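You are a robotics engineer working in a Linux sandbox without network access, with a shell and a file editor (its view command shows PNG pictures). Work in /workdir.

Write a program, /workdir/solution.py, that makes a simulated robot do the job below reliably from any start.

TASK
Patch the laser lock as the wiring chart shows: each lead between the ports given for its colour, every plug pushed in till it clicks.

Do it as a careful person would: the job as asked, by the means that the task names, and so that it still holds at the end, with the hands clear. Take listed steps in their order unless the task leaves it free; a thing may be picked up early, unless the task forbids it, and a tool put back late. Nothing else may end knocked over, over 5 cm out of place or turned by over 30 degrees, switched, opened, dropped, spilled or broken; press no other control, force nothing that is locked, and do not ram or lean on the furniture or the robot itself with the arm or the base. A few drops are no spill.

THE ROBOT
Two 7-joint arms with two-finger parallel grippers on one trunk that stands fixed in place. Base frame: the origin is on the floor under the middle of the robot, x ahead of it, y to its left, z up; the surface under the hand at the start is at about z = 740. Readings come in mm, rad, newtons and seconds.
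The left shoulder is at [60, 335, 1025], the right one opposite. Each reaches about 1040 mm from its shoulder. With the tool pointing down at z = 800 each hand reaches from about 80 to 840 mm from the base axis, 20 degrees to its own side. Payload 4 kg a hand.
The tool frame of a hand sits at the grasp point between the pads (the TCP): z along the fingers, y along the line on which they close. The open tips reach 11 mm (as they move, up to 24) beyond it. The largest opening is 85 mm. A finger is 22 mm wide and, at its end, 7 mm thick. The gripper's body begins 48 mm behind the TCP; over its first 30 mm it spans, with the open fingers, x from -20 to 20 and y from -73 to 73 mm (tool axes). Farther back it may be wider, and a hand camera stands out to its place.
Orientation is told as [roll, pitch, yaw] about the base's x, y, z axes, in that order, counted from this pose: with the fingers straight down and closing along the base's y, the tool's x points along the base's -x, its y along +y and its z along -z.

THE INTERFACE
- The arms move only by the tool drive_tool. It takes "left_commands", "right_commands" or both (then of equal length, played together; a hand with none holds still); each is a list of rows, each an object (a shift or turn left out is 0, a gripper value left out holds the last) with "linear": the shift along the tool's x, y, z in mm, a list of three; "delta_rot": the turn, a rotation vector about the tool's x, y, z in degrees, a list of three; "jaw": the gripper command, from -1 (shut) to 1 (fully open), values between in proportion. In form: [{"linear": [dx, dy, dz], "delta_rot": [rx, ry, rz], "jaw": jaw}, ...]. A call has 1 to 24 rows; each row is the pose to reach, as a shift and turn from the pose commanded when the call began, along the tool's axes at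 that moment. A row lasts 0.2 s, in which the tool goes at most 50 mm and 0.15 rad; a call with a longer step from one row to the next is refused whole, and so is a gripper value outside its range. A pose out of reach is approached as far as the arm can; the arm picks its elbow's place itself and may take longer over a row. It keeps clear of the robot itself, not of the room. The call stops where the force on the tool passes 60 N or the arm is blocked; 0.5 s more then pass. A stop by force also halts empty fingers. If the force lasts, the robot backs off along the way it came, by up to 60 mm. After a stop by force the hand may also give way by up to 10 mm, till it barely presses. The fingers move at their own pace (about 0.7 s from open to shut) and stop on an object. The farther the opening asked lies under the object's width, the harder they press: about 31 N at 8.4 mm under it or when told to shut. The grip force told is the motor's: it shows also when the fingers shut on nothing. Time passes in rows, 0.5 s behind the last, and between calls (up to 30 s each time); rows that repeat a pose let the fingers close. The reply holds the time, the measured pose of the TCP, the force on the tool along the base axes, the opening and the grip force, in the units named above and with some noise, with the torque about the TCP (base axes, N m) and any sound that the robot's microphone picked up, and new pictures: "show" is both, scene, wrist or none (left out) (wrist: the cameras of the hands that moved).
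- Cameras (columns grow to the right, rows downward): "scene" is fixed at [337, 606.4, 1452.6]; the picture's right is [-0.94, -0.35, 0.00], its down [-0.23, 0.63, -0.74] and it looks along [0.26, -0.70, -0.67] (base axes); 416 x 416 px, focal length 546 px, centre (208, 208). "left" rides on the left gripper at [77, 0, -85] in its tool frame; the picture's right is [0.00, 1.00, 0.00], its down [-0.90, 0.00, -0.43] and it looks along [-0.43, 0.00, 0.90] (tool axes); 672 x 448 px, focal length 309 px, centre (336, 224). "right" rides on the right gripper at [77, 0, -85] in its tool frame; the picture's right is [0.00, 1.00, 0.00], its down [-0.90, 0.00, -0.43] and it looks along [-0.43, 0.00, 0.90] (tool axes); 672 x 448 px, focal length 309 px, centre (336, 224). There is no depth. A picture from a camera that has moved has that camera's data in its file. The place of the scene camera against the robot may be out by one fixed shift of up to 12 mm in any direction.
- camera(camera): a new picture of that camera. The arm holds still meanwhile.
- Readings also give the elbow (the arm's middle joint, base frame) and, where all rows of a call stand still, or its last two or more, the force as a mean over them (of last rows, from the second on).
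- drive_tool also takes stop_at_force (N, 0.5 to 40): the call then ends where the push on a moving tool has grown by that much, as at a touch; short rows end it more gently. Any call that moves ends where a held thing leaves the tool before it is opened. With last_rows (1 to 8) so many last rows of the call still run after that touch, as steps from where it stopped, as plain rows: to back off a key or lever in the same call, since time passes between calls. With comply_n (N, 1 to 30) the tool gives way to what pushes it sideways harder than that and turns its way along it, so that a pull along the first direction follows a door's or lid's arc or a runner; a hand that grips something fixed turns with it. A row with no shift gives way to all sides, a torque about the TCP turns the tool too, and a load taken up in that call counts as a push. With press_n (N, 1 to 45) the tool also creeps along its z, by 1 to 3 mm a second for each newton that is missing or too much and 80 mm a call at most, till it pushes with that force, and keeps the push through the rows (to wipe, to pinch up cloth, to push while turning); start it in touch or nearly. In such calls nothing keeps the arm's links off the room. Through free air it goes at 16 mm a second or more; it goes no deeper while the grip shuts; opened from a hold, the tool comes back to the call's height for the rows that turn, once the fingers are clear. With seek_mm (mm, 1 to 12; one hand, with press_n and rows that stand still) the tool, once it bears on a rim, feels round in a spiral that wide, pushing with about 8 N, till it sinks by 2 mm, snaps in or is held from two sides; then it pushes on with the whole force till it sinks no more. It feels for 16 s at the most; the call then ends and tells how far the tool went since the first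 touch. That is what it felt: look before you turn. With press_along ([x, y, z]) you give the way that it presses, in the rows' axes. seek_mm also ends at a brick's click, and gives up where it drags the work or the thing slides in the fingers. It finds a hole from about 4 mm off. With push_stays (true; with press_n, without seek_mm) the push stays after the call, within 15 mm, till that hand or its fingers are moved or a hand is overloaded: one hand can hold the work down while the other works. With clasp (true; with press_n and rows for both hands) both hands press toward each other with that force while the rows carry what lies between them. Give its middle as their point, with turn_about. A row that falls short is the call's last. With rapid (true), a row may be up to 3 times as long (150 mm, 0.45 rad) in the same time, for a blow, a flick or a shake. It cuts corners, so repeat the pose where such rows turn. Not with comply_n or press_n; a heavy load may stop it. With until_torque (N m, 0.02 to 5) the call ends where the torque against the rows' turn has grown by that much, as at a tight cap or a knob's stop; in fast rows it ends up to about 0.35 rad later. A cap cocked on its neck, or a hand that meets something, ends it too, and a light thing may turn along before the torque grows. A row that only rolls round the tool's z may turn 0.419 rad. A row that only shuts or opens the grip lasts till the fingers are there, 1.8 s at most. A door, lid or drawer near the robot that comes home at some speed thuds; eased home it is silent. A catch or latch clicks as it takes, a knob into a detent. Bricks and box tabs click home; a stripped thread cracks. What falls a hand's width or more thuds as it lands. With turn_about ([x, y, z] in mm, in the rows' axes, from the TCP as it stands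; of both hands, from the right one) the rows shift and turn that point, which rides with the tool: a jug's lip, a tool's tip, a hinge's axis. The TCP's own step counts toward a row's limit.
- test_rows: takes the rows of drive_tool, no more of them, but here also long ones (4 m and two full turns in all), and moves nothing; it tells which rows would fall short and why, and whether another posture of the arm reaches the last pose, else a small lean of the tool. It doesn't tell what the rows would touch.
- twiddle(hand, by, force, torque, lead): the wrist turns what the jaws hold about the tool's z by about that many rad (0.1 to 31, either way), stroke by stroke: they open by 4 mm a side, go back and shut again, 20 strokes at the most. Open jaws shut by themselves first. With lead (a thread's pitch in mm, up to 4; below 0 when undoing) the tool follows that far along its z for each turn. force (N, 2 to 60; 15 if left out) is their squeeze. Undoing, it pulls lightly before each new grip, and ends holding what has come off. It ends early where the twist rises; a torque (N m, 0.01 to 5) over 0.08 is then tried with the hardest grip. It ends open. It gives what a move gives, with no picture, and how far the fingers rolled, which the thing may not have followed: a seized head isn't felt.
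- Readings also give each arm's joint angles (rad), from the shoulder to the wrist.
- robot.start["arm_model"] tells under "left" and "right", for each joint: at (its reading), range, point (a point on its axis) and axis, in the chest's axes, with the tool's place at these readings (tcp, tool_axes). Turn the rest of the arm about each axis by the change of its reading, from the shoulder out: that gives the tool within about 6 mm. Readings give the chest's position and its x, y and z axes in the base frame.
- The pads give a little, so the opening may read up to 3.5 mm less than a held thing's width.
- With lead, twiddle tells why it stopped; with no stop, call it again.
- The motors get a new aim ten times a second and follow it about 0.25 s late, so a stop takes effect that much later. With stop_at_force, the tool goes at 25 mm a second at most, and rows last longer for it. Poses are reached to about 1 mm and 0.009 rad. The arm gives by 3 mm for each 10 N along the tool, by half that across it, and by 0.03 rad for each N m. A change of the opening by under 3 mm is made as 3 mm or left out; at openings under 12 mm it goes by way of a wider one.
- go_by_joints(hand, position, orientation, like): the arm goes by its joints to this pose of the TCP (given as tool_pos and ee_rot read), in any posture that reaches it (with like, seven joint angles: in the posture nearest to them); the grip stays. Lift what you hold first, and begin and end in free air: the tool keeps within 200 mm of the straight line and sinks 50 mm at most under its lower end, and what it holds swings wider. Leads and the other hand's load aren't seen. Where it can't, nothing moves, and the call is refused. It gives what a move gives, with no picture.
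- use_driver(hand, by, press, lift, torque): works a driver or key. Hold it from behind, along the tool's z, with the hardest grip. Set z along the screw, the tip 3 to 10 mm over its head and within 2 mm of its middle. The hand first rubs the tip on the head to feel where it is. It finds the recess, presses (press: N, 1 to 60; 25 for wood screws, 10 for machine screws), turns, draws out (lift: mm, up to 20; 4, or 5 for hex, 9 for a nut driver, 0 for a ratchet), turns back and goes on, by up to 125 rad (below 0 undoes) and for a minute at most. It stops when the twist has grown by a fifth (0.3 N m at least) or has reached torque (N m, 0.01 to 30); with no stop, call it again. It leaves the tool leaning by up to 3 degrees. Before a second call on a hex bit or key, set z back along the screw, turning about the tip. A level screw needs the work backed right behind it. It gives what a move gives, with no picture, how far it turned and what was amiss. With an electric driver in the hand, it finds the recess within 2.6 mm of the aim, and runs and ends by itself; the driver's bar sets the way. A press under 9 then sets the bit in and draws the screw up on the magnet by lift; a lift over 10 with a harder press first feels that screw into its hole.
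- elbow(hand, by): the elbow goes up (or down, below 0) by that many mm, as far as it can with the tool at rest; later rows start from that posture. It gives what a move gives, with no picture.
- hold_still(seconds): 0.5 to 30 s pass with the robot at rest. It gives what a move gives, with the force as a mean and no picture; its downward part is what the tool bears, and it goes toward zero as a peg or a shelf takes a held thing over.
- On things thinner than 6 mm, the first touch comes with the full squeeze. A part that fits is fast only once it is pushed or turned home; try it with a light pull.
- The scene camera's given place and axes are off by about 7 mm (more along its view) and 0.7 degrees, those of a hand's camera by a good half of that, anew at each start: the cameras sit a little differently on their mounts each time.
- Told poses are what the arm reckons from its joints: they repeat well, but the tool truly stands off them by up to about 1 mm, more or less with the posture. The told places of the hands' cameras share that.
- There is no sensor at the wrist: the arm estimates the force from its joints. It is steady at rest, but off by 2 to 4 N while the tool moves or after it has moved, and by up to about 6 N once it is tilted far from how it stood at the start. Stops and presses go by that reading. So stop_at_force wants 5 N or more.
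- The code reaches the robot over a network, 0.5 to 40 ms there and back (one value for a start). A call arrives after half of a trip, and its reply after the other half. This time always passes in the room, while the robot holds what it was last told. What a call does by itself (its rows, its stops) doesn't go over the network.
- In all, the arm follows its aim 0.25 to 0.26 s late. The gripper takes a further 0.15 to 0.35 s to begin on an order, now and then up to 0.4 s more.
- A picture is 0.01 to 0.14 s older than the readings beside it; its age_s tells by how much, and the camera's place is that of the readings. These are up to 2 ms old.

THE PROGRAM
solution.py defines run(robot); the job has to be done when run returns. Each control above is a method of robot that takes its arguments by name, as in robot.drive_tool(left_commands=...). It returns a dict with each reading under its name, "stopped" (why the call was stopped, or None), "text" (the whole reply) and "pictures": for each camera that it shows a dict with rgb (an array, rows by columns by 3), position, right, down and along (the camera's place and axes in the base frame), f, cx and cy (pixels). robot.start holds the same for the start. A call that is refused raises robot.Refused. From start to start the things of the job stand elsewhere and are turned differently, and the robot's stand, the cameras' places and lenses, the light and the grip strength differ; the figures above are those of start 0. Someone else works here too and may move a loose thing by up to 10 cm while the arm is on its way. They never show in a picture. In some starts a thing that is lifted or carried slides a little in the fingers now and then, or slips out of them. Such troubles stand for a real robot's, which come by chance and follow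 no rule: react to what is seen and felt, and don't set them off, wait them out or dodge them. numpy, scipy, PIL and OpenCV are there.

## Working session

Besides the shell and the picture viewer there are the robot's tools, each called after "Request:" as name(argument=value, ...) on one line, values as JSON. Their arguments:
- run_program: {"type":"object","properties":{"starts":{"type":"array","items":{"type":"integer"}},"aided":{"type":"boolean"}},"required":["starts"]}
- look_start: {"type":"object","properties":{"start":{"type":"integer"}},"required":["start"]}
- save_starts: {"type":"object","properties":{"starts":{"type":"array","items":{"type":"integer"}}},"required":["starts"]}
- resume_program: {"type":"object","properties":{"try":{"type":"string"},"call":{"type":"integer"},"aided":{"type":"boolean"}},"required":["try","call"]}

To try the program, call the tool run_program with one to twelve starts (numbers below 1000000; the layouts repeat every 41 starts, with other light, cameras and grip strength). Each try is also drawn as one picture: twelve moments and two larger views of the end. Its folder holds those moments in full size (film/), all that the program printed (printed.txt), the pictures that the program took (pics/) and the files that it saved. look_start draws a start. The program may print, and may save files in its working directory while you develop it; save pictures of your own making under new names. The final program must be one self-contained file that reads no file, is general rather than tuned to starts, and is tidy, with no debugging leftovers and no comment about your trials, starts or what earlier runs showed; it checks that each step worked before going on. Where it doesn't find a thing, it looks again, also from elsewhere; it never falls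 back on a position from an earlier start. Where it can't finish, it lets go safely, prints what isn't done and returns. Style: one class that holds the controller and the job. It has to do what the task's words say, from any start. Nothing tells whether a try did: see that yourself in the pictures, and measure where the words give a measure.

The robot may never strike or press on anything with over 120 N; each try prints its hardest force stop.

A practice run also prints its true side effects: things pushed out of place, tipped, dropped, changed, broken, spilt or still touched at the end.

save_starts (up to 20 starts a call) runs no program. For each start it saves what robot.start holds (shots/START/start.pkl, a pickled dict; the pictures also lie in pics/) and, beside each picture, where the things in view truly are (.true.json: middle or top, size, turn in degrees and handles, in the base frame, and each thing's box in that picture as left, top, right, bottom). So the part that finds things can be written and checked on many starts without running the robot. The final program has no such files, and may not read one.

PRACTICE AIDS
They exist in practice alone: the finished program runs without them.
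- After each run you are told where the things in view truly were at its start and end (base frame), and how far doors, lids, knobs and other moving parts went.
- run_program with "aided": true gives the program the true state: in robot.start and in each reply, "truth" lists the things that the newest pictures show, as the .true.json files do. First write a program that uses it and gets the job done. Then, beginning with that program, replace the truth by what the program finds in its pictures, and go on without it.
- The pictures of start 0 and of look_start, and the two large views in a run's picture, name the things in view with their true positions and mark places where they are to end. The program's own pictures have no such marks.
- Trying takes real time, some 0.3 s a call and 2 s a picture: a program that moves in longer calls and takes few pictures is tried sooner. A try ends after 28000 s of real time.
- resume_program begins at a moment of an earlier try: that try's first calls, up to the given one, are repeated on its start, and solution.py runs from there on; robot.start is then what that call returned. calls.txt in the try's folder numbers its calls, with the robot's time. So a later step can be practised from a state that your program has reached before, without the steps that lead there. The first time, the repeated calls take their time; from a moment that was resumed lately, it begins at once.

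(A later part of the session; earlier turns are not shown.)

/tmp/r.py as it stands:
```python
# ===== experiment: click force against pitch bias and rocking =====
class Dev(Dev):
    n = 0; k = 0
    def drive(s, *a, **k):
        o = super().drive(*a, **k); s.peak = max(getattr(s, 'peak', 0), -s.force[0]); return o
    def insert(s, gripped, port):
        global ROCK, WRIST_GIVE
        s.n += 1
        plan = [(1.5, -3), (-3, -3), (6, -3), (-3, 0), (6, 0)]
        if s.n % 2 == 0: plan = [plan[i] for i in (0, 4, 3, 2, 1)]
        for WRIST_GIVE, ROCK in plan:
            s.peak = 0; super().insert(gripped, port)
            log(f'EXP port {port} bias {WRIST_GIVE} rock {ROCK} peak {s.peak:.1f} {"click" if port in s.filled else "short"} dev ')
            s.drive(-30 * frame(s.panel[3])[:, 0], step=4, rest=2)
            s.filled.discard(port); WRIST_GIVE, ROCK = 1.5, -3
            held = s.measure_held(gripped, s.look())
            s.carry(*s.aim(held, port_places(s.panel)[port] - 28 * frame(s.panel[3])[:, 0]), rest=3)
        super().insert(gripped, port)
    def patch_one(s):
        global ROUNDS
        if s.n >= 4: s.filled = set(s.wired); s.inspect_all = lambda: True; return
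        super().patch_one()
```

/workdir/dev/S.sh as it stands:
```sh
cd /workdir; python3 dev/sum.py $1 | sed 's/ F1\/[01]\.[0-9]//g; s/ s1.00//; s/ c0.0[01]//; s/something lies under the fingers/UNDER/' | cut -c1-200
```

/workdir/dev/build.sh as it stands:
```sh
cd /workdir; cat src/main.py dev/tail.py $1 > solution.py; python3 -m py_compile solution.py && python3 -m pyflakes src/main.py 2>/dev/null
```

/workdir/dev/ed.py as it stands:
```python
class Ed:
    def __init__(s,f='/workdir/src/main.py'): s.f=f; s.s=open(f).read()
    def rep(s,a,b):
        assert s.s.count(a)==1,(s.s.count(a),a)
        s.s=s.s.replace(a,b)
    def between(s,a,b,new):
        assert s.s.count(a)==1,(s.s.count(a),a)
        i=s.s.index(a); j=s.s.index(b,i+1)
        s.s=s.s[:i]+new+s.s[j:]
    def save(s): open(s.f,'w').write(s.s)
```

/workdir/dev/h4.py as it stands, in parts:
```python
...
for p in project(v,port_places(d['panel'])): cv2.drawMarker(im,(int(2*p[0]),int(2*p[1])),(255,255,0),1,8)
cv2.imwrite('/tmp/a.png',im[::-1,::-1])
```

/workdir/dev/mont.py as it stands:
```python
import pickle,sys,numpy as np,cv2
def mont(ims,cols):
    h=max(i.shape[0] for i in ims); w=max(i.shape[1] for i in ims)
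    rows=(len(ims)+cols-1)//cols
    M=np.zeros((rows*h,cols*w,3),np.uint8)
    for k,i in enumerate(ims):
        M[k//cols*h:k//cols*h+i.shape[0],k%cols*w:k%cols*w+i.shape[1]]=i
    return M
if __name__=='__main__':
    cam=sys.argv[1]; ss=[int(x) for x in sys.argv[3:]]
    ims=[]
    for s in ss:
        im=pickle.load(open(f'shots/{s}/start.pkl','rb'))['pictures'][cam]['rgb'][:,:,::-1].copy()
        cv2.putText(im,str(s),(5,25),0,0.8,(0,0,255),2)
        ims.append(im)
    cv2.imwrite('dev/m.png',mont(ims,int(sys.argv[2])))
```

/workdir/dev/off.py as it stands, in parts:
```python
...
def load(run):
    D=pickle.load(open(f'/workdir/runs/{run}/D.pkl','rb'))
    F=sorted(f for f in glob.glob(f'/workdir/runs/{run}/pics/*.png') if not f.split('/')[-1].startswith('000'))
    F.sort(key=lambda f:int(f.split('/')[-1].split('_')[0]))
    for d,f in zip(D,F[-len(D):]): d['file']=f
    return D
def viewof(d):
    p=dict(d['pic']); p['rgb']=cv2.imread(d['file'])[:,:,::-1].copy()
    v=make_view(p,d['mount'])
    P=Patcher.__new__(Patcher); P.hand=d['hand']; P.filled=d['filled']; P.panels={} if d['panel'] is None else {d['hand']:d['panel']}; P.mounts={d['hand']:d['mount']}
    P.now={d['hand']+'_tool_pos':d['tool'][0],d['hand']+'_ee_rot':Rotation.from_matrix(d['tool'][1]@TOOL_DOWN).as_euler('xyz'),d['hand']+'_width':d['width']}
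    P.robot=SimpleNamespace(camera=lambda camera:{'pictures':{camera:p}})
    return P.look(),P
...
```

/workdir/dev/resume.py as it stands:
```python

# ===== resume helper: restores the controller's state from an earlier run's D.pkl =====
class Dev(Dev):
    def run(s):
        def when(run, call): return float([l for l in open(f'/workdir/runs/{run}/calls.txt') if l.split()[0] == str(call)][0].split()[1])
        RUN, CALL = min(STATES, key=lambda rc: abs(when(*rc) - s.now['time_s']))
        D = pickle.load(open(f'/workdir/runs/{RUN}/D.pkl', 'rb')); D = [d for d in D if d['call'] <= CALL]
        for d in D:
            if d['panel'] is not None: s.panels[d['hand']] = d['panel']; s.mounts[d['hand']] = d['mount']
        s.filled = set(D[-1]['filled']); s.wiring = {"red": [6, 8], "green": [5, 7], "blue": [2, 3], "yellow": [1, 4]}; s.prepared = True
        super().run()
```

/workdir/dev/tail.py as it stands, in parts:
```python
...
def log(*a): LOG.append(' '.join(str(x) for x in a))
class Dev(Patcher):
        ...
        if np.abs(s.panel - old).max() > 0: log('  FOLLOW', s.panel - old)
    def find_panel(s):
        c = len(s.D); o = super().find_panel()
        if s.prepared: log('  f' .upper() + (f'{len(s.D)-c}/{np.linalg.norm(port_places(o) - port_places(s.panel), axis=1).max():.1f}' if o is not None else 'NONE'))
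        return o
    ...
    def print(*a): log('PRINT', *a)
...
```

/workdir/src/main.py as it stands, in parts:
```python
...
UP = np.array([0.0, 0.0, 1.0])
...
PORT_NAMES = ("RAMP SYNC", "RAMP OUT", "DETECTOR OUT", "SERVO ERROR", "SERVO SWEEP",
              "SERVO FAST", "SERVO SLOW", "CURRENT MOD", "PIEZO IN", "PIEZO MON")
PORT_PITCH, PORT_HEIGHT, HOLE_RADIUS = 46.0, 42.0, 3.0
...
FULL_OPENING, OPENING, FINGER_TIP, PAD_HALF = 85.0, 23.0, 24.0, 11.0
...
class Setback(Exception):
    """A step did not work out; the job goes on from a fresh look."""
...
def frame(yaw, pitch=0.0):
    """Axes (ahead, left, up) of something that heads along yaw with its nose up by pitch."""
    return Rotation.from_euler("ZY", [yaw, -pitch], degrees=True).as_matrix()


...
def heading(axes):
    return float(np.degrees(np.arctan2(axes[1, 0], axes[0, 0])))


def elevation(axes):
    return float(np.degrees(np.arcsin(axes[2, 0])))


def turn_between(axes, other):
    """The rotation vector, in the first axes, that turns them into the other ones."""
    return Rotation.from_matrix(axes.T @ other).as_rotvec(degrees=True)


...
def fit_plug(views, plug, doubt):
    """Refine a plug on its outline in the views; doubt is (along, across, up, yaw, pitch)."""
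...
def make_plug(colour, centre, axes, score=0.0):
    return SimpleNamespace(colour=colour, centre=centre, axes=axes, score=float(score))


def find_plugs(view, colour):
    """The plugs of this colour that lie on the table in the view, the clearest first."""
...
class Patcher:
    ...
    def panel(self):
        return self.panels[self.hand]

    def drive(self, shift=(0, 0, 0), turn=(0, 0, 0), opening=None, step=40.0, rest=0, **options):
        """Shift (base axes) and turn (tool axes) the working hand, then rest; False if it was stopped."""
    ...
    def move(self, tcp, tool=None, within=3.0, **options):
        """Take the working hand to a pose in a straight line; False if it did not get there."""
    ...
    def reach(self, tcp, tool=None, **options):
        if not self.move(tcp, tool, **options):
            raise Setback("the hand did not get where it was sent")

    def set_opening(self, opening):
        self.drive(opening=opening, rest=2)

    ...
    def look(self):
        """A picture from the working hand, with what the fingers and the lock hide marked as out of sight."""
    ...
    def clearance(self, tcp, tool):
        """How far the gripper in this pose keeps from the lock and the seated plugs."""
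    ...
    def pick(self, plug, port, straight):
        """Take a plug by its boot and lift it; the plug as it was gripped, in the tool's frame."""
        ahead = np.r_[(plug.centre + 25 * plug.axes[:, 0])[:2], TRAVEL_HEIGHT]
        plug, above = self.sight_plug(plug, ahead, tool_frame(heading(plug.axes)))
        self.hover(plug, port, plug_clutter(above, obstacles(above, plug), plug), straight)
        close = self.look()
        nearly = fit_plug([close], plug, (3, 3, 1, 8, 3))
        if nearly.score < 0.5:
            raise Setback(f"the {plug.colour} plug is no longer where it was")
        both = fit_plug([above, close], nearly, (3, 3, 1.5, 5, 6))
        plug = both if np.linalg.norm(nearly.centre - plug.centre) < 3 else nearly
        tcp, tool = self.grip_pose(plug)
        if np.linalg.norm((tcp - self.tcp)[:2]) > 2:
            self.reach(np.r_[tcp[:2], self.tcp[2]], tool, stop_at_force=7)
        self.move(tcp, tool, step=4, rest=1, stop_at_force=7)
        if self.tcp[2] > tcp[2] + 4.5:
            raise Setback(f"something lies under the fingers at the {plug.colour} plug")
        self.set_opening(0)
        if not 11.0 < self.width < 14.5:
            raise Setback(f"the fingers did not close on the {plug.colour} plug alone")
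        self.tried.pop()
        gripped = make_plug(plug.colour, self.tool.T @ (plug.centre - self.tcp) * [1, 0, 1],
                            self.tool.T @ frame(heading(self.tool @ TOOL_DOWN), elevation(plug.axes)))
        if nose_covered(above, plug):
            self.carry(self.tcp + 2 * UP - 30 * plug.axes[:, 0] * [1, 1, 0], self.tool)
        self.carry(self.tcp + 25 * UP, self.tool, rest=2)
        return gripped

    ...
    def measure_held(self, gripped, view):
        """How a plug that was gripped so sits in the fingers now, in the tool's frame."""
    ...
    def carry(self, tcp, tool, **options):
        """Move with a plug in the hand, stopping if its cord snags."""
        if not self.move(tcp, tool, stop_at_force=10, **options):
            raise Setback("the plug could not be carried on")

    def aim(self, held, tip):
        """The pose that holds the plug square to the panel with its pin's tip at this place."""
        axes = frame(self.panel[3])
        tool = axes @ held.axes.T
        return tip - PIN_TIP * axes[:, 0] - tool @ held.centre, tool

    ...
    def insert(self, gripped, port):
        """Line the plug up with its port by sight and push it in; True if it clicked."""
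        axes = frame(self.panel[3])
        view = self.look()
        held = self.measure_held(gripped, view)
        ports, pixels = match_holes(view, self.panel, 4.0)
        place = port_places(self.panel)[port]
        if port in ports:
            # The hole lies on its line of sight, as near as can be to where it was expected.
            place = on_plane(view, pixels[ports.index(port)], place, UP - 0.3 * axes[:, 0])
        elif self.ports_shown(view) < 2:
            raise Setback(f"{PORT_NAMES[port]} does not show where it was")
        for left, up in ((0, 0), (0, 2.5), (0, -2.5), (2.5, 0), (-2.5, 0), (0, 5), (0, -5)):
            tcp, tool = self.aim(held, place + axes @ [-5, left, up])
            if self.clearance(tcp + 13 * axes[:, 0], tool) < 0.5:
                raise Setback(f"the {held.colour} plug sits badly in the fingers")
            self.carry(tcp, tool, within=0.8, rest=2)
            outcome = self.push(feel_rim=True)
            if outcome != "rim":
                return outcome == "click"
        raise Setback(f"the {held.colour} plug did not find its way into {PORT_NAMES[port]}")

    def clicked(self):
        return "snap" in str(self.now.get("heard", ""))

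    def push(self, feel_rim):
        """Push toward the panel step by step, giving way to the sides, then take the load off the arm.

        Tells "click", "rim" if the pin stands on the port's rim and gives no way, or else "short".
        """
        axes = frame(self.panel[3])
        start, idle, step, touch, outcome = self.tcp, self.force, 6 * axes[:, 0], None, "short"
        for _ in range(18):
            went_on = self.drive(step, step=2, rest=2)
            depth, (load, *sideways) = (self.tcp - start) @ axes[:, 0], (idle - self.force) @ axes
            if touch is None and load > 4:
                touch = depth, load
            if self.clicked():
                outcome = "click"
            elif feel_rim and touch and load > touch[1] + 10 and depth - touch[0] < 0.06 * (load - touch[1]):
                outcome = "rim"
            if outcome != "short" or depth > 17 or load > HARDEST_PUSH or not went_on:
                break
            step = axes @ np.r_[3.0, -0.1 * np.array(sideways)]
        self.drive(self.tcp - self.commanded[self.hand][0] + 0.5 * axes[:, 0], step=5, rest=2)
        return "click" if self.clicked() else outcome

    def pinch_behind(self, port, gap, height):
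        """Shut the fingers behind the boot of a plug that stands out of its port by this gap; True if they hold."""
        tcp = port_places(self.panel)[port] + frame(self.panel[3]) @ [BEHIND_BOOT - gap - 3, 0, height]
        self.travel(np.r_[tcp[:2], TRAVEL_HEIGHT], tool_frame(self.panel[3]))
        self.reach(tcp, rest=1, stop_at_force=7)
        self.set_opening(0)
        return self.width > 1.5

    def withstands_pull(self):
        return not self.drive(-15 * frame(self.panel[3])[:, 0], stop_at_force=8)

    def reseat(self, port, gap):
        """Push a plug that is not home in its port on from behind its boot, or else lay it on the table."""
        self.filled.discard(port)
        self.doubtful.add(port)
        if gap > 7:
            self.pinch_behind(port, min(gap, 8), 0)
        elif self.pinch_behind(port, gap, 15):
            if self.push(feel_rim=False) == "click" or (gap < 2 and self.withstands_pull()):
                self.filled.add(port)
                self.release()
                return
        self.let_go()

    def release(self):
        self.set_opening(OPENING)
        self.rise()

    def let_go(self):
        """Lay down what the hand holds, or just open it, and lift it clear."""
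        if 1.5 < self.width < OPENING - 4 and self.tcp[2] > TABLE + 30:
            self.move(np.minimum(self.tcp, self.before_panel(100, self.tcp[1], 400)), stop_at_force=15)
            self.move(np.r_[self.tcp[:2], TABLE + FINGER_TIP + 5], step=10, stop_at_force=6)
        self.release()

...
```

```bash
cd /workdir; d=runs/028_start33; awk '/#227 /,/#272 /' $d/log.txt | sed 's/ q\[.*\]//' | cut -c1-190 | head -80; tail -3 $d/log.txt | cut -c1-200
cd dev; python3 - <<'E'
from off import *
D=[d for d in load('028_start33') if d['call']>=227]
print([(d['call'],d['tag']) for d in D[:12]])
ims=[]
for d in [d for d in D if d['tag']!='find_panel'][1:7]:
    im=cv2.imread(d['file'])[::-1,::-1].copy(); cv2.putText(im,f"{d['call']} {d['tag']}",(4,20),0,.7,(255,255,255),2); ims.append(im[:,100:572])
cv2.imwrite('/tmp/a.png',np.vstack([np.hstack(ims[:3]),np.hstack(ims[3:])]))
E
```

```text
      #227 LOOK survey
   seen blue [439.8 148.8 746.5] yaw 29 pitch 0.1 score 0.84 0.058 
CHOOSE blue [439.8 148.8 746.5] yaw 29 pitch 0.1 score 0.84 0.058  3 left #227
      #228 drive l t365.1 p[461.6, 161.5, 889.5] r[ 0.  -0.2 28.7] F[-1.2 -0.9 -1. ] w0.0
      #229 LOOK sight_plug
      #230 drive l t366.5 p[432.6, 145.2, 890.1] r[-0.2 -9.9 30.5] F[ 0.2 -0.7 -2.5] w0.0
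      #231 drive l t371.2 p[432.0, 146.0, 784.2] r[  0.2 -10.   30.7] F[-1.2 -0.4 -1.4] w0.0
      #232 drive l t372.9 p[432.5, 145.9, 784.6] r[  0.2 -10.   30.7] F[-2.1  0.3 -1.5] w36.8
      #233 drive l t374.6 p[432.5, 145.9, 784.6] r[  0.2 -10.   30.7] F[-2.1  0.5 -1.4] w22.9
      #234 LOOK pick
      #235 drive l t375.6 p[430.8, 141.5, 784.2] r[  0.2 -10.   38. ] F[-2.2  0.  -0.3] w22.9
      #236 drive l t377.3 p[430.7, 140.5, 766.5] r[ 0.2 -9.9 37.9] F[-2.8  0.4 -1.6] w22.9
      #237 drive l t379.0 p[430.9, 140.5, 766.8] r[  0.1 -10.   37.9] F[-2.1  0.1 -1.4] w12.8
      #238 drive l t380.9 p[431.4, 140.7, 792.1] r[  0.2 -10.   37.9] F[-1.   0.1 -1.2] w12.8
      #239 LOOK bring
  HELD [-6.7  1.1 17.8] tilt -25.9 prior [-5.8  0.  16.5] blue [438.3 147.6 775.7] yaw 38 pitch -15.9 score 0.79 0.000 
      #240 drive l t383.1 p[431.4, 141.0, 831.2] r[ 0.2 -9.9 37.9] F[-2.3 -1.  -3.3] w12.8
      #241 drive l t386.2 p[443.1, 77.3, 830.7] r[  0.1 -26.1   1.6] F[-1.4 -1.1 -0.6] w12.8
      #242 drive l t388.7 p[443.3, 76.9, 795.8] r[  0.1 -26.    1.7] F[-0.9 -2.1 -1.2] w12.8
      #243 LOOK insert
  HELD [-5.6  0.9 17.4] tilt -25.5 prior [-5.8  0.  16.5] blue [455.9  78.2 782.6] yaw 2 pitch 0.5 score 0.70 0.000 
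      #244 drive l t390.8 p[467.2, 78.3, 795.0] r[  0.2 -25.4   1.3] F[-7.1 -1.5 -0.5] w12.8
      #245 drive l t391.9 p[467.2, 78.2, 795.0] r[  0.3 -25.3   1.3] F[-8.  -1.2 -1.2] w12.8
      #246 drive l t393.0 p[467.2, 78.2, 795.0] r[  0.3 -25.2   1.2] F[-9.4 -0.8 -0.8] w12.8
  PUSH
      #247 drive l t394.5 p[468.6, 78.6, 792.9] r[  0.3 -24.7   1.1] F[-16.2  -0.3  -1.9] w12.8
      #248 drive l t395.8 p[469.3, 78.5, 791.6] r[  0.4 -24.3   1. ] F[-19.4   0.5  -3.2] w12.8
      #249 drive l t397.1 p[470.8, 78.4, 790.1] r[  0.5 -24.1   1. ] F[-20.3   0.9  -5.1] w12.8
      #250 drive l t398.4 p[472.5, 78.8, 788.5] r[  0.4 -23.8   0.8] F[-22.3   0.7  -7.6] w12.8
      #251 drive l t399.8 p[474.2, 78.9, 787.1] r[  0.4 -23.7   0.8] F[-23.4  -0.   -8.2] w12.8
      #252 drive l t401.1 p[476.2, 78.8, 785.1] r[  0.5 -23.6   0.7] F[-24.3   1.   -9. ] w12.8
      #253 drive l t402.4 p[478.6, 78.9, 783.6] r[  0.4 -23.5   0.6] F[-24.4  -0.6 -11.1] w12.8
      #254 drive l t403.7 p[480.9, 78.9, 782.0] r[  0.4 -23.5   0.6] F[-25.5  -0.7 -11.9] w12.8
      #255 drive l t405.0 p[484.1, 79.2, 780.4] r[  0.4 -23.5   0.7] F[-25.4  -1.2 -13.3] w12.8
      #256 drive l t406.3 p[486.6, 78.9, 779.2] r[  0.4 -23.4   0.6] F[-25.5  -0.2 -13.1] w12.8
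      #257 drive l t408.0 p[486.6, 78.6, 778.8] r[  0.3 -25.1   1.2] F[-6.3  0.9 -2.4] w12.8
  PUSHED short
      #258 drive l t410.5 p[485.4, 78.9, 778.5] r[  0.3 -24.8   1.2] F[-1.7 -0.7 -0.6] w22.9
      #259 drive l t412.0 p[486.7, 79.6, 891.5] r[  0.1 -25.8   1.3] F[-2.6 -1.5 -1.6] w22.9
      #260 drive l t413.9 p[400.9, 0.6, 980.1] r[  0.1 -35.2  -0.3] F[-2.7 -2.  -2.7] w85.3
      #261 LOOK find_panel
  F1/0.3
      #262 drive l t415.9 p[485.0, 80.0, 890.0] r[-0.3 -0.2 -0.2] F[-1.4 -0.3 -1.8] w85.3
      #263 LOOK inspect
  G3:9.4
  PRESS
      #264 drive l t417.1 p[459.3, 78.3, 889.9] r[-0.2 -0.2  1.2] F[-1.8 -1.3 -1.2] w22.9
      #265 drive l t422.1 p[459.2, 78.9, 782.4] r[-0.2 -0.2  1.2] F[ 0.6  1.7 -1.4] w22.9
      #266 drive l t423.8 p[459.2, 78.8, 782.3] r[-0.2 -0.2  1.2] F[ 0.6  1.6 -1.4] w0.0
  PINCH0
      #267 drive l t425.5 p[459.2, 78.8, 782.3] r[-0.2 -0.2  1.2] F[ 0.6  1.6 -1.4] w22.9
      #268 drive l t427.0 p[459.2, 78.7, 890.3] r[-0.3 -0.2  1.2] F[-0.9 -0.9 -2.7] w22.9
      #269 drive l t429.1 p[400.4, -1.0, 980.1] r[ -0.1 -34.6   0.4] F[-1.9 -1.2 -1.6] w84.7
      #270 LOOK find_panel
  F1/0.2
      #271 drive l t431.1 p[484.5, 80.2, 889.8] r[ 0.1  0.  -0.2] F[-0.7  0.  -2.1] w84.7
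      #272 LOOK inspect
      #475 drive l t779.3 p[458.1, 78.2, 890.4] r[0.2 0.1 1.4] F[-0.2 -1.4 -1.1] w22.9 q[ 0.1  0.7 -0.8  1.6  0.5  1.1  2.1] head pan, tilt: [-0.105, 1.044]
      #476 go_by l t782.8 p[449.7, 399.6, 1029.9] r[ 0.1  0.  -0.1] F[ 0.1 -0.4 -0.8] w22.9 q[-1.   0.8 -1.7  1.6  0.8  1.6  2.5] head pan, tilt: [-0.105, 1.044]
PRINT Not done: no plug is home in SERVO ERROR
[(227, 'survey'), (229, 'sight_plug'), (234, 'pick'), (239, 'bring'), (243, 'insert'), (261, 'find_panel'), (263, 'inspect'), (270, 'find_panel'), (272, 'inspect'), (279, 'find_panel'), (281, 'inspect'), (288, 'find_panel')]
```

View /tmp/a.png

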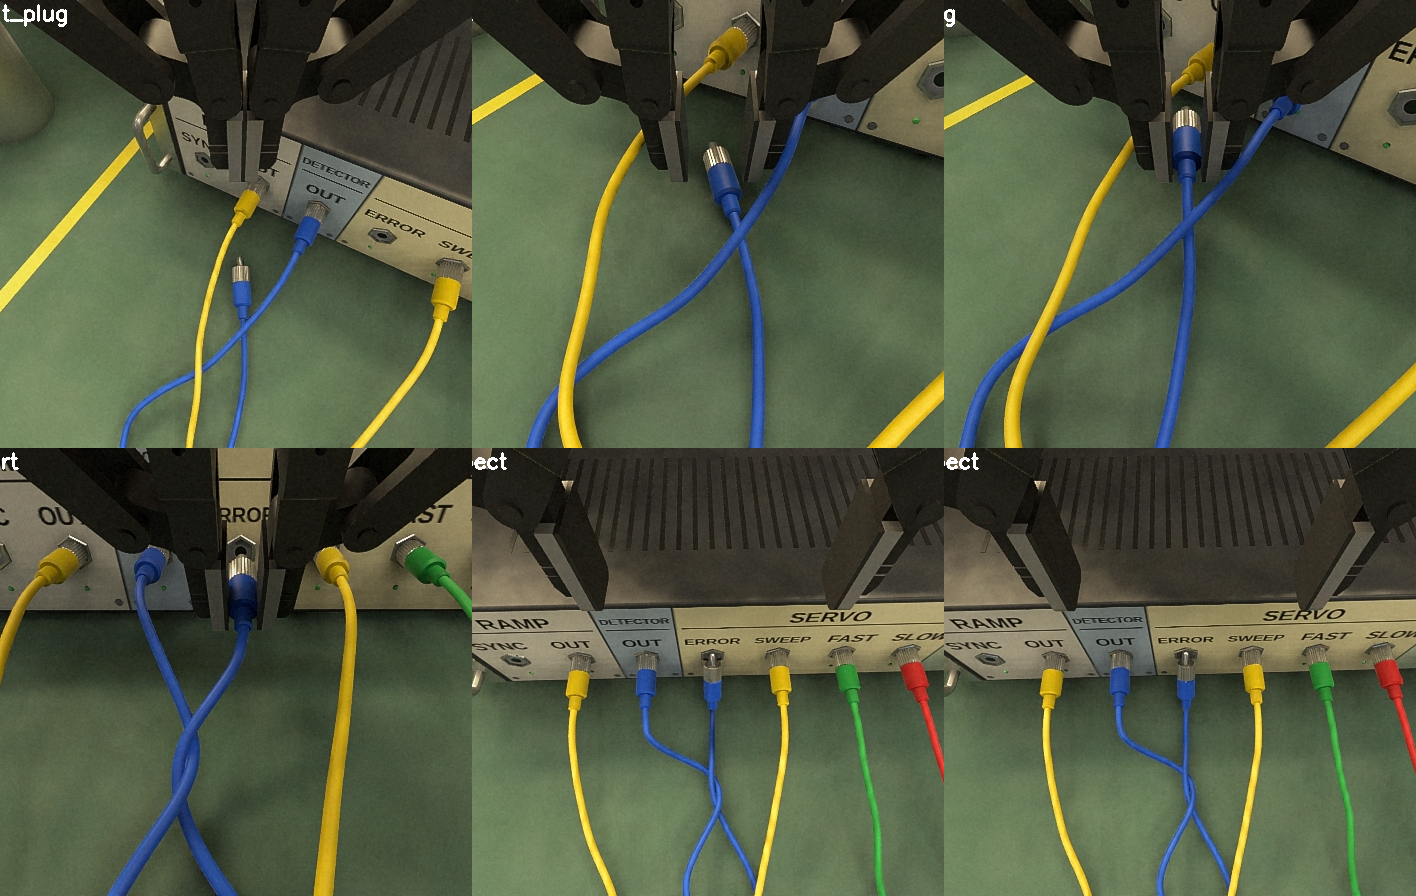

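```bash
cd /workdir/dev; grep -c RIM <(for r in 014 015 016 017 018 019 020 021 022 023 028; do bash S.sh $r; done); for r in 014 015 016 017 018 019 020 021 022 023 028; do bash S.sh $r | grep RIM | cut -c1-160; done; cat > h6.py <<'E'
"""compare the above / close / both fits at every pick"""
from off import *
import re
from multiprocessing import Pool
J=[]
for r in sorted(glob.glob('/workdir/runs/02[38]*')+glob.glob('/workdir/runs/019*')+glob.glob('/workdir/runs/013*')):
    r=r.split('/')[-1]; D=load(r); L=open(f'/workdir/runs/{r}/log.txt').read()
    for m in re.finditer(r'CHOOSE (\w+) \[(.*?)\] yaw (\S+).* #(\d+)\n',L):
        nx=[d for d in D if d['call']>int(m[4])][:2]
        if len(nx)==2 and nx[1]['tag']=='pick' and nx[0]['tag'] in('sight_plug','pick') and nx[1]['width']>20: J.append((r,int(m[4]),m[1],np.array([float(x) for x in m[2].split()]),float(m[3]),nx))
def one(j):
    r,call,col,c,yaw,(a,b)=j; A,_=viewof(a); B,_=viewof(b)
    near=[p for p in find_plugs(A,col) if np.linalg.norm(p.centre-c)<20]
    p=near[0] if near else fit_plug([A],make_plug(col,c,frame(yaw)),(3,3,.7,8,2))
    n=fit_plug([B],p,(3,3,1,8,3)); both=fit_plug([A,B],n,(3,3,1.5,5,6))
    T=[t for t in b['truth'] if t['name']==col+' plug']; t=min(T,key=lambda t:np.linalg.norm(c-t['centre'])) if T else None
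    return r,call,col,p,n,both,t,a,b
if __name__=='__main__':
    R=Pool(2).map(one,J); pickle.dump(R,open('/tmp/h6.pkl','wb')); print(len(R))
E
time python3 h6.py; python3 - <<'E'
from off import *
R=pickle.load(open('/tmp/h6.pkl','rb')); X=[]
for r,call,col,p,n,b,t,_,_ in R:
    d=(n.centre-p.centre)@p.axes; dy=(heading(n.axes)-heading(p.axes)+180)%360-180
    X.append([*d,dy,n.centre[2]-746.5,elevation(n.axes),b.centre[2]-746.5,elevation(b.axes)])
    if abs(dy)>3 or np.linalg.norm(d)>2.2 or abs(X[-1][6])>1.5 or abs(X[-1][7])>3.5: print(r,call,col[0],'d',d,'dyaw %.0f near z %.1f p %.1f | both z %.1f p %.1f'%tuple(X[-1][3:]),'s %.2f %.2f'%(n.score,b.score),(t['centre'][2]-746.5,t['tilt']-90) if t else '')
X=np.array(X); print(np.median(X,0), 1.48*np.median(abs(X-np.median(X,0)),0))
E
```

```text
1
 #211 r[391, -113] y-54 s0.90 c0.14 ->6r STOP#221 H(-4,25,-18) H(-6,26,-17) F17 adv8 RIM F29 adv16 SHORT G6:4.4 PRESS PINCH7 F9 adv3 ok
288
013_start3 313 b d [ 1.3 -0.  -0.3] dyaw 0 near z -0.3 p -1.8 | both z 1.0 p -4.5 s 1.00 1.00 (1.5, -4)
013_start6 100 y d [0.5 0.1 0.3] dyaw -0 near z 0.4 p -3.0 | both z 1.4 p -6.5 s 1.00 1.00 (1.5, -5)
013_start6 318 y d [1.3 0.5 0.3] dyaw 0 near z 0.3 p -1.8 | both z 2.1 p -6.1 s 1.00 1.00 (1.5, -6)
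013_start6 345 y d [1.9 0.5 2.7] dyaw -0 near z 2.9 p 2.3 | both z 5.7 p 2.6 s 1.00 1.00 (6.5, 4)
013_start6 448 g d [ 1.2 -0.2  0.4] dyaw -0 near z 0.4 p -2.9 | both z 2.2 p -7.3 s 1.00 1.00 (1.5, -7)
019_start10 54 y d [ 0.3 -0.2 -0.3] dyaw -0 near z -0.1 p -1.5 | both z 0.4 p -3.7 s 1.00 1.00 
019_start10 190 r d [ 0.9 -0.   0.5] dyaw 0 near z 0.5 p -0.8 | both z 1.7 p -2.7 s 1.00 1.00 
019_start10 269 y d [0.  0.1 0.9] dyaw -0 near z 1.0 p -1.3 | both z 1.7 p -2.9 s 1.00 1.00 
019_start11 439 g d [-0.9 -1.3  0.9] dyaw -2 near z 1.1 p -2.8 | both z 1.2 p -4.4 s 0.95 0.94 
019_start13 267 y d [ 0.6  0.2 -0.1] dyaw 0 near z -0.0 p -2.2 | both z 0.7 p -5.3 s 1.00 1.00 
019_start15 279 r d [ 1.8  0.5 -0.2] dyaw 1 near z -0.2 p -2.2 | both z 1.5 p -6.2 s 1.00 1.00 
019_start15 326 r d [ 3.2  0.4 -0.3] dyaw 2 near z -0.3 p -2.8 | both z 2.8 p -9.1 s 1.00 1.00 
019_start15 356 r d [ 1.7 -0.1  0. ] dyaw 0 near z 0.0 p -3.2 | both z 2.2 p -8.2 s 1.00 1.00 
019_start15 384 r d [ 1.9  0.  -0.3] dyaw -0 near z -0.3 p -1.8 | both z 1.6 p -6.0 s 1.00 1.00 
019_start15 440 r d [1.5 0.4 0.2] dyaw 0 near z 0.2 p -2.8 | both z 2.1 p -8.3 s 1.00 1.00 
019_start15 453 r d [ 2.4  1.3 -0.5] dyaw -1 near z -0.5 p -1.8 | both z 2.0 p -7.4 s 0.99 1.00 
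019_start15 500 y d [ 0.4  0.3 -0.2] dyaw 0 near z -0.3 p 1.7 | both z -0.4 p 5.8 s 1.00 0.98 
019_start15 537 r d [ 2.5 -0.  -0.1] dyaw -0 near z -0.1 p -3.0 | both z 2.6 p -9.2 s 0.93 0.95 
019_start17 377 g d [0.8 0.  0.2] dyaw 1 near z 0.2 p -2.0 | both z 1.4 p -4.9 s 0.81 0.90 
019_start17 412 g d [ 0.2 -0.2  0.3] dyaw 0 near z 0.2 p -2.3 | both z 0.8 p -4.8 s 0.87 0.99 
019_start17 640 g d [-1.9  0.2  1.6] dyaw 1 near z 1.6 p 0.5 | both z 0.6 p 1.8 s 0.75 0.84 
019_start17 675 g d [0.6 0.2 0.3] dyaw 0 near z 0.3 p -2.6 | both z 1.3 p -5.4 s 0.90 0.91 
019_start17 708 g d [0.8 0.3 0.1] dyaw 0 near z 0.1 p -2.1 | both z 1.3 p -5.2 s 0.90 0.89 
019_start9 29 y d [-0.9 -0.1 -0.6] dyaw -0 near z -0.6 p -2.0 | both z -1.7 p -2.5 s 1.00 1.00 
019_start9 67 y d [-1.  -0.3 -0.6] dyaw -0 near z -0.6 p -2.4 | both z -1.9 p -2.3 s 1.00 1.00 
019_start9 82 r d [-0.5 -0.4 -1.1] dyaw 0 near z -1.2 p -1.7 | both z -2.1 p -1.2 s 1.00 1.00 
019_start9 101 b d [-0.6 -0.  -1.4] dyaw 1 near z -1.6 p -1.2 | both z -2.9 p -0.1 s 1.00 1.00 
019_start9 327 y d [-0.6 -0.4 -1.2] dyaw -0 near z -1.2 p -1.3 | both z -2.3 p -0.4 s 1.00 1.00 
019_start9 343 b d [ 0.3  0.6 -1.7] dyaw 1 near z -1.7 p -1.3 | both z -2.1 p -2.9 s 1.00 1.00 
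019_start9 356 y d [-0.6 -0.5 -1.1] dyaw -1 near z -1.1 p -2.0 | both z -2.1 p -2.0 s 1.00 1.00 
019_start9 371 b d [ 0.8  0.5 -2. ] dyaw 1 near z -2.0 p -1.0 | both z -2.1 p -2.1 s 0.99 1.00 
019_start9 410 b d [-0.6 -0.  -1.1] dyaw -0 near z -1.2 p -1.4 | both z -2.4 p -1.1 s 1.00 1.00 
019_start9 439 y d [-1.2 -0.2 -0.5] dyaw 0 near z -0.4 p -2.4 | both z -1.7 p -2.2 s 1.00 1.00 
019_start9 454 y d [-0.8  0.1 -1. ] dyaw 0 near z -1.0 p -1.6 | both z -2.2 p -1.3 s 1.00 1.00 
019_start9 481 b d [ 0.1  0.3 -1.4] dyaw 1 near z -1.6 p -1.0 | both z -2.1 p -1.3 s 1.00 1.00 
019_start9 512 y d [-0.6  0.8 -0.6] dyaw 0 near z -0.5 p -1.8 | both z -1.0 p -4.0 s 1.00 1.00 
023_start18 92 g d [1.4 0.4 0.1] dyaw 0 near z 0.1 p -3.2 | both z 1.8 p -6.6 s 1.00 1.00 
023_start22 214 g d [0.7 0.4 0.1] dyaw 0 near z 0.1 p -2.5 | both z 1.0 p -5.8 s 1.00 1.00 
023_start24 87 g d [0.3 0.2 0.4] dyaw -0 near z 0.4 p -1.5 | both z 1.0 p -3.7 s 1.00 1.00 
023_start24 206 b d [ 1.   0.9 -0.2] dyaw -0 near z -0.2 p -0.4 | both z 1.0 p -4.0 s 1.00 1.00 
023_start24 238 y d [ 0.5  1.  -0.3] dyaw -0 near z -0.0 p -1.7 | both z 0.7 p -4.6 s 1.00 1.00 
023_start26 117 r d [ 0.3 -0.2  1.1] dyaw -0 near z 1.1 p -0.5 | both z 1.9 p -1.9 s 1.00 1.00 
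023_start26 148 r d [3.1 0.4 0.7] dyaw 1 near z 0.7 p -5.2 | both z 4.6 p -12.7 s 1.00 1.00 
023_start26 218 g d [ 0.5 -0.3  1. ] dyaw 0 near z 0.9 p -0.4 | both z 2.0 p -2.0 s 1.00 1.00 
023_start26 249 g d [0.6 0.4 0.8] dyaw 0 near z 0.8 p 0.1 | both z 1.7 p -0.3 s 1.00 1.00 
023_start28 208 g d [ 0.6 -0.1 -0.1] dyaw -0 near z -0.1 p -2.7 | both z 0.5 p -4.6 s 1.00 1.00 
023_start29 255 g d [ 1.5  0.  -0.1] dyaw 4 near z -0.2 p 0.2 | both z 1.7 p -5.8 s 0.90 0.91 
028_start22 202 g d [1.2 0.1 0.1] dyaw 0 near z 0.1 p -2.0 | both z 1.8 p -6.1 s 1.00 1.00 
028_start26 111 r d [ 0.8 -0.3  0.8] dyaw -0 near z 0.8 p -0.2 | both z 2.1 p -2.2 s 1.00 1.00 
028_start26 140 r d [ 4.  -0.4  0.7] dyaw 1 near z 0.8 p -6.1 | both z 5.5 p -14.4 s 1.00 1.00 
028_start26 187 g d [ 0.2 -0.3  1.1] dyaw 0 near z 1.2 p -0.4 | both z 2.0 p -2.2 s 1.00 1.00 
028_start26 215 g d [0.7 0.3 0.9] dyaw 0 near z 0.9 p 1.0 | both z 1.8 p 1.1 s 1.00 1.00 
028_start32 118 y d [-0.1 -0.2  0.1] dyaw 0 near z 0.3 p -1.9 | both z 0.6 p -4.3 s 1.00 1.00 
028_start33 227 b d [ 1.4 -2.6 -0.2] dyaw 12 near z -0.2 p -1.4 | both z 5.1 p -22.7 s 0.70 0.95 
028_start35 145 g d [0.8 0.4 0.6] dyaw 0 near z 0.5 p -0.2 | both z 1.6 p -1.3 s 1.00 1.00 
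028_start37 58 y d [-1.   0.2  0.4] dyaw -0 near z 0.8 p -1.9 | both z 0.4 p -3.8 s 0.97 0.95 
[ 0.3  0.1 -0.1  0.  -0.1 -0.7  0.1 -1.4] [0.5 0.3 0.4 0.3 0.4 0.7 0.7 1.3]
real	1m0.713s
user	1m54.237s
sys	0m3.238s
```

```bash
cd /workdir; python3 - <<'E'
import sys; sys.path.insert(0,'dev')
from ed import Ed
e=Ed()
e.rep('''        both = fit_plug([above, close], nearly, (3, 3, 1.5, 5, 6))
        plug = both if np.linalg.norm(nearly.centre - plug.centre) < 3 else nearly
''','''        # Both views together tell how high the plug lies, unless the fingers have moved it in between.
        along, across, _ = (nearly.centre - plug.centre) @ plug.axes
        unmoved = -3 < along < 6 and abs(across) < 2 and abs(turn_between(plug.axes, nearly.axes)[2]) < 3
        plug = fit_plug([above, close], nearly, (3, 3, 1.5, 5, 6)) if unmoved else nearly
''')
e.between('''        for left, up in ((0, 0), (0, 2.5)''','''    def clicked(self):''','''        idle = self.force
        for left, up in ((0, 0), (0, 2.5), (0, -2.5), (2.5, 0), (-2.5, 0)):
            tcp, tool = self.aim(held, place + axes @ [-5, left, up])
            if self.clearance(tcp + 13 * axes[:, 0], tool) < 0.5:
                raise Setback(f"the {held.colour} plug sits badly in the fingers")
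            self.carry(tcp, tool, within=0.8, rest=2)
            if (idle - self.force) @ axes[:, 0] > 5:
                break
            outcome = self.push(feel_rim=True)
            if outcome == "click":
                return True
            before, held = held, self.measure_held(gripped, self.look())
            if np.linalg.norm(turn_between(before.axes, held.axes)) > 10:
                break
            if outcome == "short":
                return False
        raise Setback(f"the {held.colour} plug did not find its way into {PORT_NAMES[port]}")

''')
e.rep('''        Tells "click", "rim" if the pin stands on the port's rim and gives no way, or else "short".
''','''        Tells "click", "rim" if the pin stands on the port's rim or slides off it, or else "short".
''')
e.rep('''            depth, (load, *sideways) = (self.tcp - start) @ axes[:, 0], (idle - self.force) @ axes
''','''            (depth, *drift), (load, *sideways) = (self.tcp - start) @ axes, (idle - self.force) @ axes
''')
e.rep('''            if self.clicked():
                outcome = "click"
            elif feel_rim and touch and load > touch[1] + 10 and depth - touch[0] < 0.06 * (load - touch[1]):
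                outcome = "rim"
''','''            stands = touch and load > touch[1] + 10 and depth - touch[0] < 0.06 * (load - touch[1])
            if self.clicked():
                outcome = "click"
            elif feel_rim and (stands or np.linalg.norm(drift) > 5):
                outcome = "rim"
''')
e.rep('''        self.reach(tcp, rest=1, stop_at_force=7)
        self.set_opening(0)
        return self.width > 1.5
''','''        if not self.move(tcp, rest=1, stop_at_force=7) and self.tcp[2] > tcp[2] + 6:
            raise Setback(f"something is in the way before {PORT_NAMES[port]}")
        self.set_opening(0)
        return self.width > 1.5
''')
e.between('    def reseat(self, port, gap):','    def release(self):','''    def reseat(self, port, gap):
        """Push a plug that is not home in its port on from behind its boot, or else draw it away from the panel."""
        self.filled.discard(port)
        self.doubtful.add(port)
        if gap < 7 and self.pinch_behind(port, gap, 15):
            if self.push(feel_rim=False) == "click" or (gap < 2 and self.withstands_pull()):
                self.filled.add(port)
                self.release()
                return
        elif not self.pinch_behind(port, min(gap, 8), 0):
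            # The plug has sunk below its port, so its cord is on the table.
            self.doubtful.discard(port)
            if self.pinch_behind(port, 8, FINGER_TIP - PORT_HEIGHT):
                self.drive(8 * UP)
        self.let_go()

''')
e.save()
t=Ed('/workdir/dev/resume.py'); t.rep("s.prepared = True","s.prepared = True; s.doubtful = set(globals().get('DOUBT', ()))"); t.save()
E
cp dev/resume.py /tmp/r.py; echo "STATES=[('028_start33',259)]; DOUBT=[3]" >> /tmp/r.py; bash dev/build.sh /tmp/r.py; sed -n '/def pinch_behind/,/def release/p' src/main.py
```

```text
    def pinch_behind(self, port, gap, height):
        """Shut the fingers behind the boot of a plug that stands out of its port by this gap; True if they hold."""
        tcp = port_places(self.panel)[port] + frame(self.panel[3]) @ [BEHIND_BOOT - gap - 3, 0, height]
        self.travel(np.r_[tcp[:2], TRAVEL_HEIGHT], tool_frame(self.panel[3]))
        if not self.move(tcp, rest=1, stop_at_force=7) and self.tcp[2] > tcp[2] + 6:
            raise Setback(f"something is in the way before {PORT_NAMES[port]}")
        self.set_opening(0)
        return self.width > 1.5

    def withstands_pull(self):
        return not self.drive(-15 * frame(self.panel[3])[:, 0], stop_at_force=8)

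    def reseat(self, port, gap):
        """Push a plug that is not home in its port on from behind its boot, or else draw it away from the panel."""
        self.filled.discard(port)
        self.doubtful.add(port)
        if gap < 7 and self.pinch_behind(port, gap, 15):
            if self.push(feel_rim=False) == "click" or (gap < 2 and self.withstands_pull()):
                self.filled.add(port)
                self.release()
                return
        elif not self.pinch_behind(port, min(gap, 8), 0):
            # The plug has sunk below its port, so its cord is on the table.
            self.doubtful.discard(port)
            if self.pinch_behind(port, 8, FINGER_TIP - PORT_HEIGHT):
                self.drive(8 * UP)
        self.let_go()

    def release(self):
```

Request:
resume_program(try="028_start33", call=259)

```text
start 33: the program ran to its end; ended at 501 s after 53 calls; force stops 0; side effects: none; picture: runs/029_start33/film.png
truly, at the start (base frame, mm): yellow patch lead middle [320.0, 40.0, 743.0]; yellow plug middle [423.0, 91.0, 746.0], turned -81.0 degrees; yellow plug middle [434.0, 26.0, 746.0], turned -81.0 degrees; blue patch lead middle [325.0, 158.0, 743.0]; blue plug middle [423.0, 217.0, 746.0], turned -76.0 degrees; blue plug middle [440.0, 153.0, 746.0], turned -76.0 degrees; green patch lead middle [300.0, -253.0, 743.0]; green plug middle [407.0, -210.0, 746.0], turned -85.0 degrees; green plug middle [412.0, -276.0, 746.0], turned -85.0 degrees; red patch lead middle [324.0, -68.0, 743.0]; red plug middle [435.0, -96.0, 746.0], turned -121.0 degrees; red plug middle [401.0, -153.0, 746.0], turned -121.0 degrees; lock chassis middle [579.0, 12.0, 790.0], turned -89.0 degrees; heat shield middle [490.0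, 435.0, 797.0], turned -90.0 degrees; steel nozzle middle [365.0, 410.0, 762.0], turned -90.0 degrees; coil spacer middle [530.0, -387.0, 779.0], turned -90.0 degrees
truly, at the end (base frame, mm): yellow patch lead middle [390.0, 98.0, 763.0]; yellow plug middle [496.0, 33.0, 782.0], turned -89.0 degrees; blue patch lead middle [400.0, 84.0, 764.0]; blue plug middle [494.0, 125.0, 782.0], turned -89.0 degrees; blue plug middle [496.0, 79.0, 782.0], turned -91.0 degrees; green patch lead middle [392.0, -60.0, 762.0]; green plug middle [497.0, -13.0, 782.0], turned -88.0 degrees; green plug middle [499.0, -105.0, 782.0], turned -89.0 degrees; red patch lead middle [393.0, -112.0, 762.0]; red plug middle [499.0, -59.0, 782.0], turned -89.0 degrees; red plug middle [501.0, -151.0, 782.0], turned -89.0 degrees; heat shield middle [490.0, 435.0, 797.0], turned -90.0 degrees; coil spacer middle [530.0, -387.0, 779.0], turned -90.0 degrees; coil spacer middle [530.0, -435.0, 779.0], turned -90.0 degrees; coil spacer middle [530.0, -483.0, 779.0], turned -90.0 degrees; steel nozzle middle [365.0, 410.0, 762.0], turned -90.0 degrees
8 filled; t 501.2 ; notes 0
```

```bash
cd /workdir; bash dev/S.sh 029; sed 's/ q\[.*\]//' runs/029_start33/log.txt | cut -c1-150 | sed -n 5,40p
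```

```text
== 029_start33
 G3:9.0 PRESS PINCH0 PINCH3
 #22 b[459, 61] y-46 ->3l H(-5,21,-14) H(-6,22,-12) F11 adv8 ok G1:-0.1 G2:-0.0 G3:-0.3 G4:0.5 G5:0.1 G6:-0.2 G7:0.6 G8:-0.0
  F1/0.2
      #5 drive r t421.9 p[485.6, 77.8, 889.0] r[ 0.  -0.1  0.1] F[ 0.5 -1.2 -0.8] w85.3
      #6 LOOK inspect
  G3:9.0
  PRESS
      #7 drive r t423.6 p[460.1, 77.0, 889.4] r[0. 0. 1.] F[ 0.7  0.3 -0.2] w22.3
      #8 drive r t428.6 p[459.8, 77.3, 782.6] r[0. 0. 1.] F[ 0.7 -1.5  0.2] w22.3
      #9 drive r t430.3 p[459.8, 77.3, 782.7] r[0. 0. 1.] F[ 0.7 -1.4  0.1] w0.0
  PINCH0
      #10 drive r t431.8 p[459.9, 77.6, 890.0] r[0. 0. 1.] F[-0.3 -0.3 -1.8] w0.0
      #11 drive r t432.9 p[459.7, 77.6, 890.1] r[0. 0. 1.] F[-0.1 -0.1 -1.5] w22.9
      #12 drive r t438.7 p[460.0, 77.2, 764.2] r[0. 0. 1.] F[-0.7 -0.2  0.1] w22.9
      #13 drive r t440.4 p[459.8, 77.7, 764.4] r[0.1 0.  1.1] F[-0.9  0.6  0.3] w3.2
  PINCH3
      #14 drive r t441.1 p[459.0, 76.8, 770.7] r[-0.1  0.3  1.1] F[-3.5 -0.2 -3.4] w3.2
      #15 drive r t443.7 p[410.9, 76.2, 770.7] r[0. 0. 1.] F[ 1.5  0.2 -1.3] w3.2
      #16 drive r t444.4 p[411.0, 76.4, 768.8] r[0. 0. 1.] F[ 0.9 -0.1 -0.3] w3.2
      #17 drive r t445.9 p[411.0, 76.3, 768.7] r[0. 0. 1.] F[ 0.7 -0.5 -0.5] w23.2
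      #18 drive r t447.4 p[410.7, 76.3, 890.9] r[0.1 0.  1. ] F[ 0.5  0.1 -0.9] w23.2
      #19 drive r t449.5 p[400.5, 0.3, 980.3] r[  0.1 -35.1   0.1] F[ 0.1 -0.1 -0.4] w85.3
      #20 LOOK find_panel
  F1/0.6
      #21 drive r t451.5 p[452.3, 9.2, 1009.3] r[-0.1  0.  -0.1] F[ 0.3 -1.1 -0.9] w23.5
      #22 LOOK survey
   seen blue [458.9  61.1 746.5] yaw -46 pitch 0.1 score 1.00 0.001 
CHOOSE blue [458.9  61.1 746.5] yaw -46 pitch 0.1 score 1.00 0.001  3 left #22
      #23 go_by r t455.3 p[449.8, -400.2, 1029.9] r[-0.1  0.1 -0.2] F[ 2.3  0.7 -0.1] w23.5
      #24 drive l t458.2 p[476.6, 42.7, 889.6] r[  0.3   0.2 -46.1] F[-0.4 -1.4  0.3] w0.0
      #25 LOOK sight_plug
      #26 drive l t459.6 p[451.8, 69.4, 890.4] r[  0.1  -9.8 -45.6] F[-0.4 -1.8  0. ] w0.0
      #27 drive l t464.3 p[451.5, 68.7, 783.9] r[  0.1  -9.7 -45.6] F[-1.7 -0.9 -1.6] w0.0
      #28 drive l t466.2 p[451.5, 68.8, 784.0] r[ -0.3 -10.  -45.5] F[-2.1 -0.9 -2.5] w22.9
      #29 LOOK pick
      #30 drive l t468.1 p[452.0, 68.8, 766.5] r[ -0.3 -10.  -45.5] F[-1.8 -2.5 -2.1] w22.9
      #31 drive l t469.8 p[452.0, 68.8, 766.5] r[ -0.3 -10.  -45.5] F[-1.7 -2.4 -2.1] w12.8
      #32 drive l t471.7 p[451.9, 68.7, 791.7] r[ -0.3 -10.  -45.5] F[-0.6 -0.6 -0.8] w12.8
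```

```bash
cd /workdir; bash dev/build.sh; cp src/main.py src/v8.py
```

```text
(no output)
```

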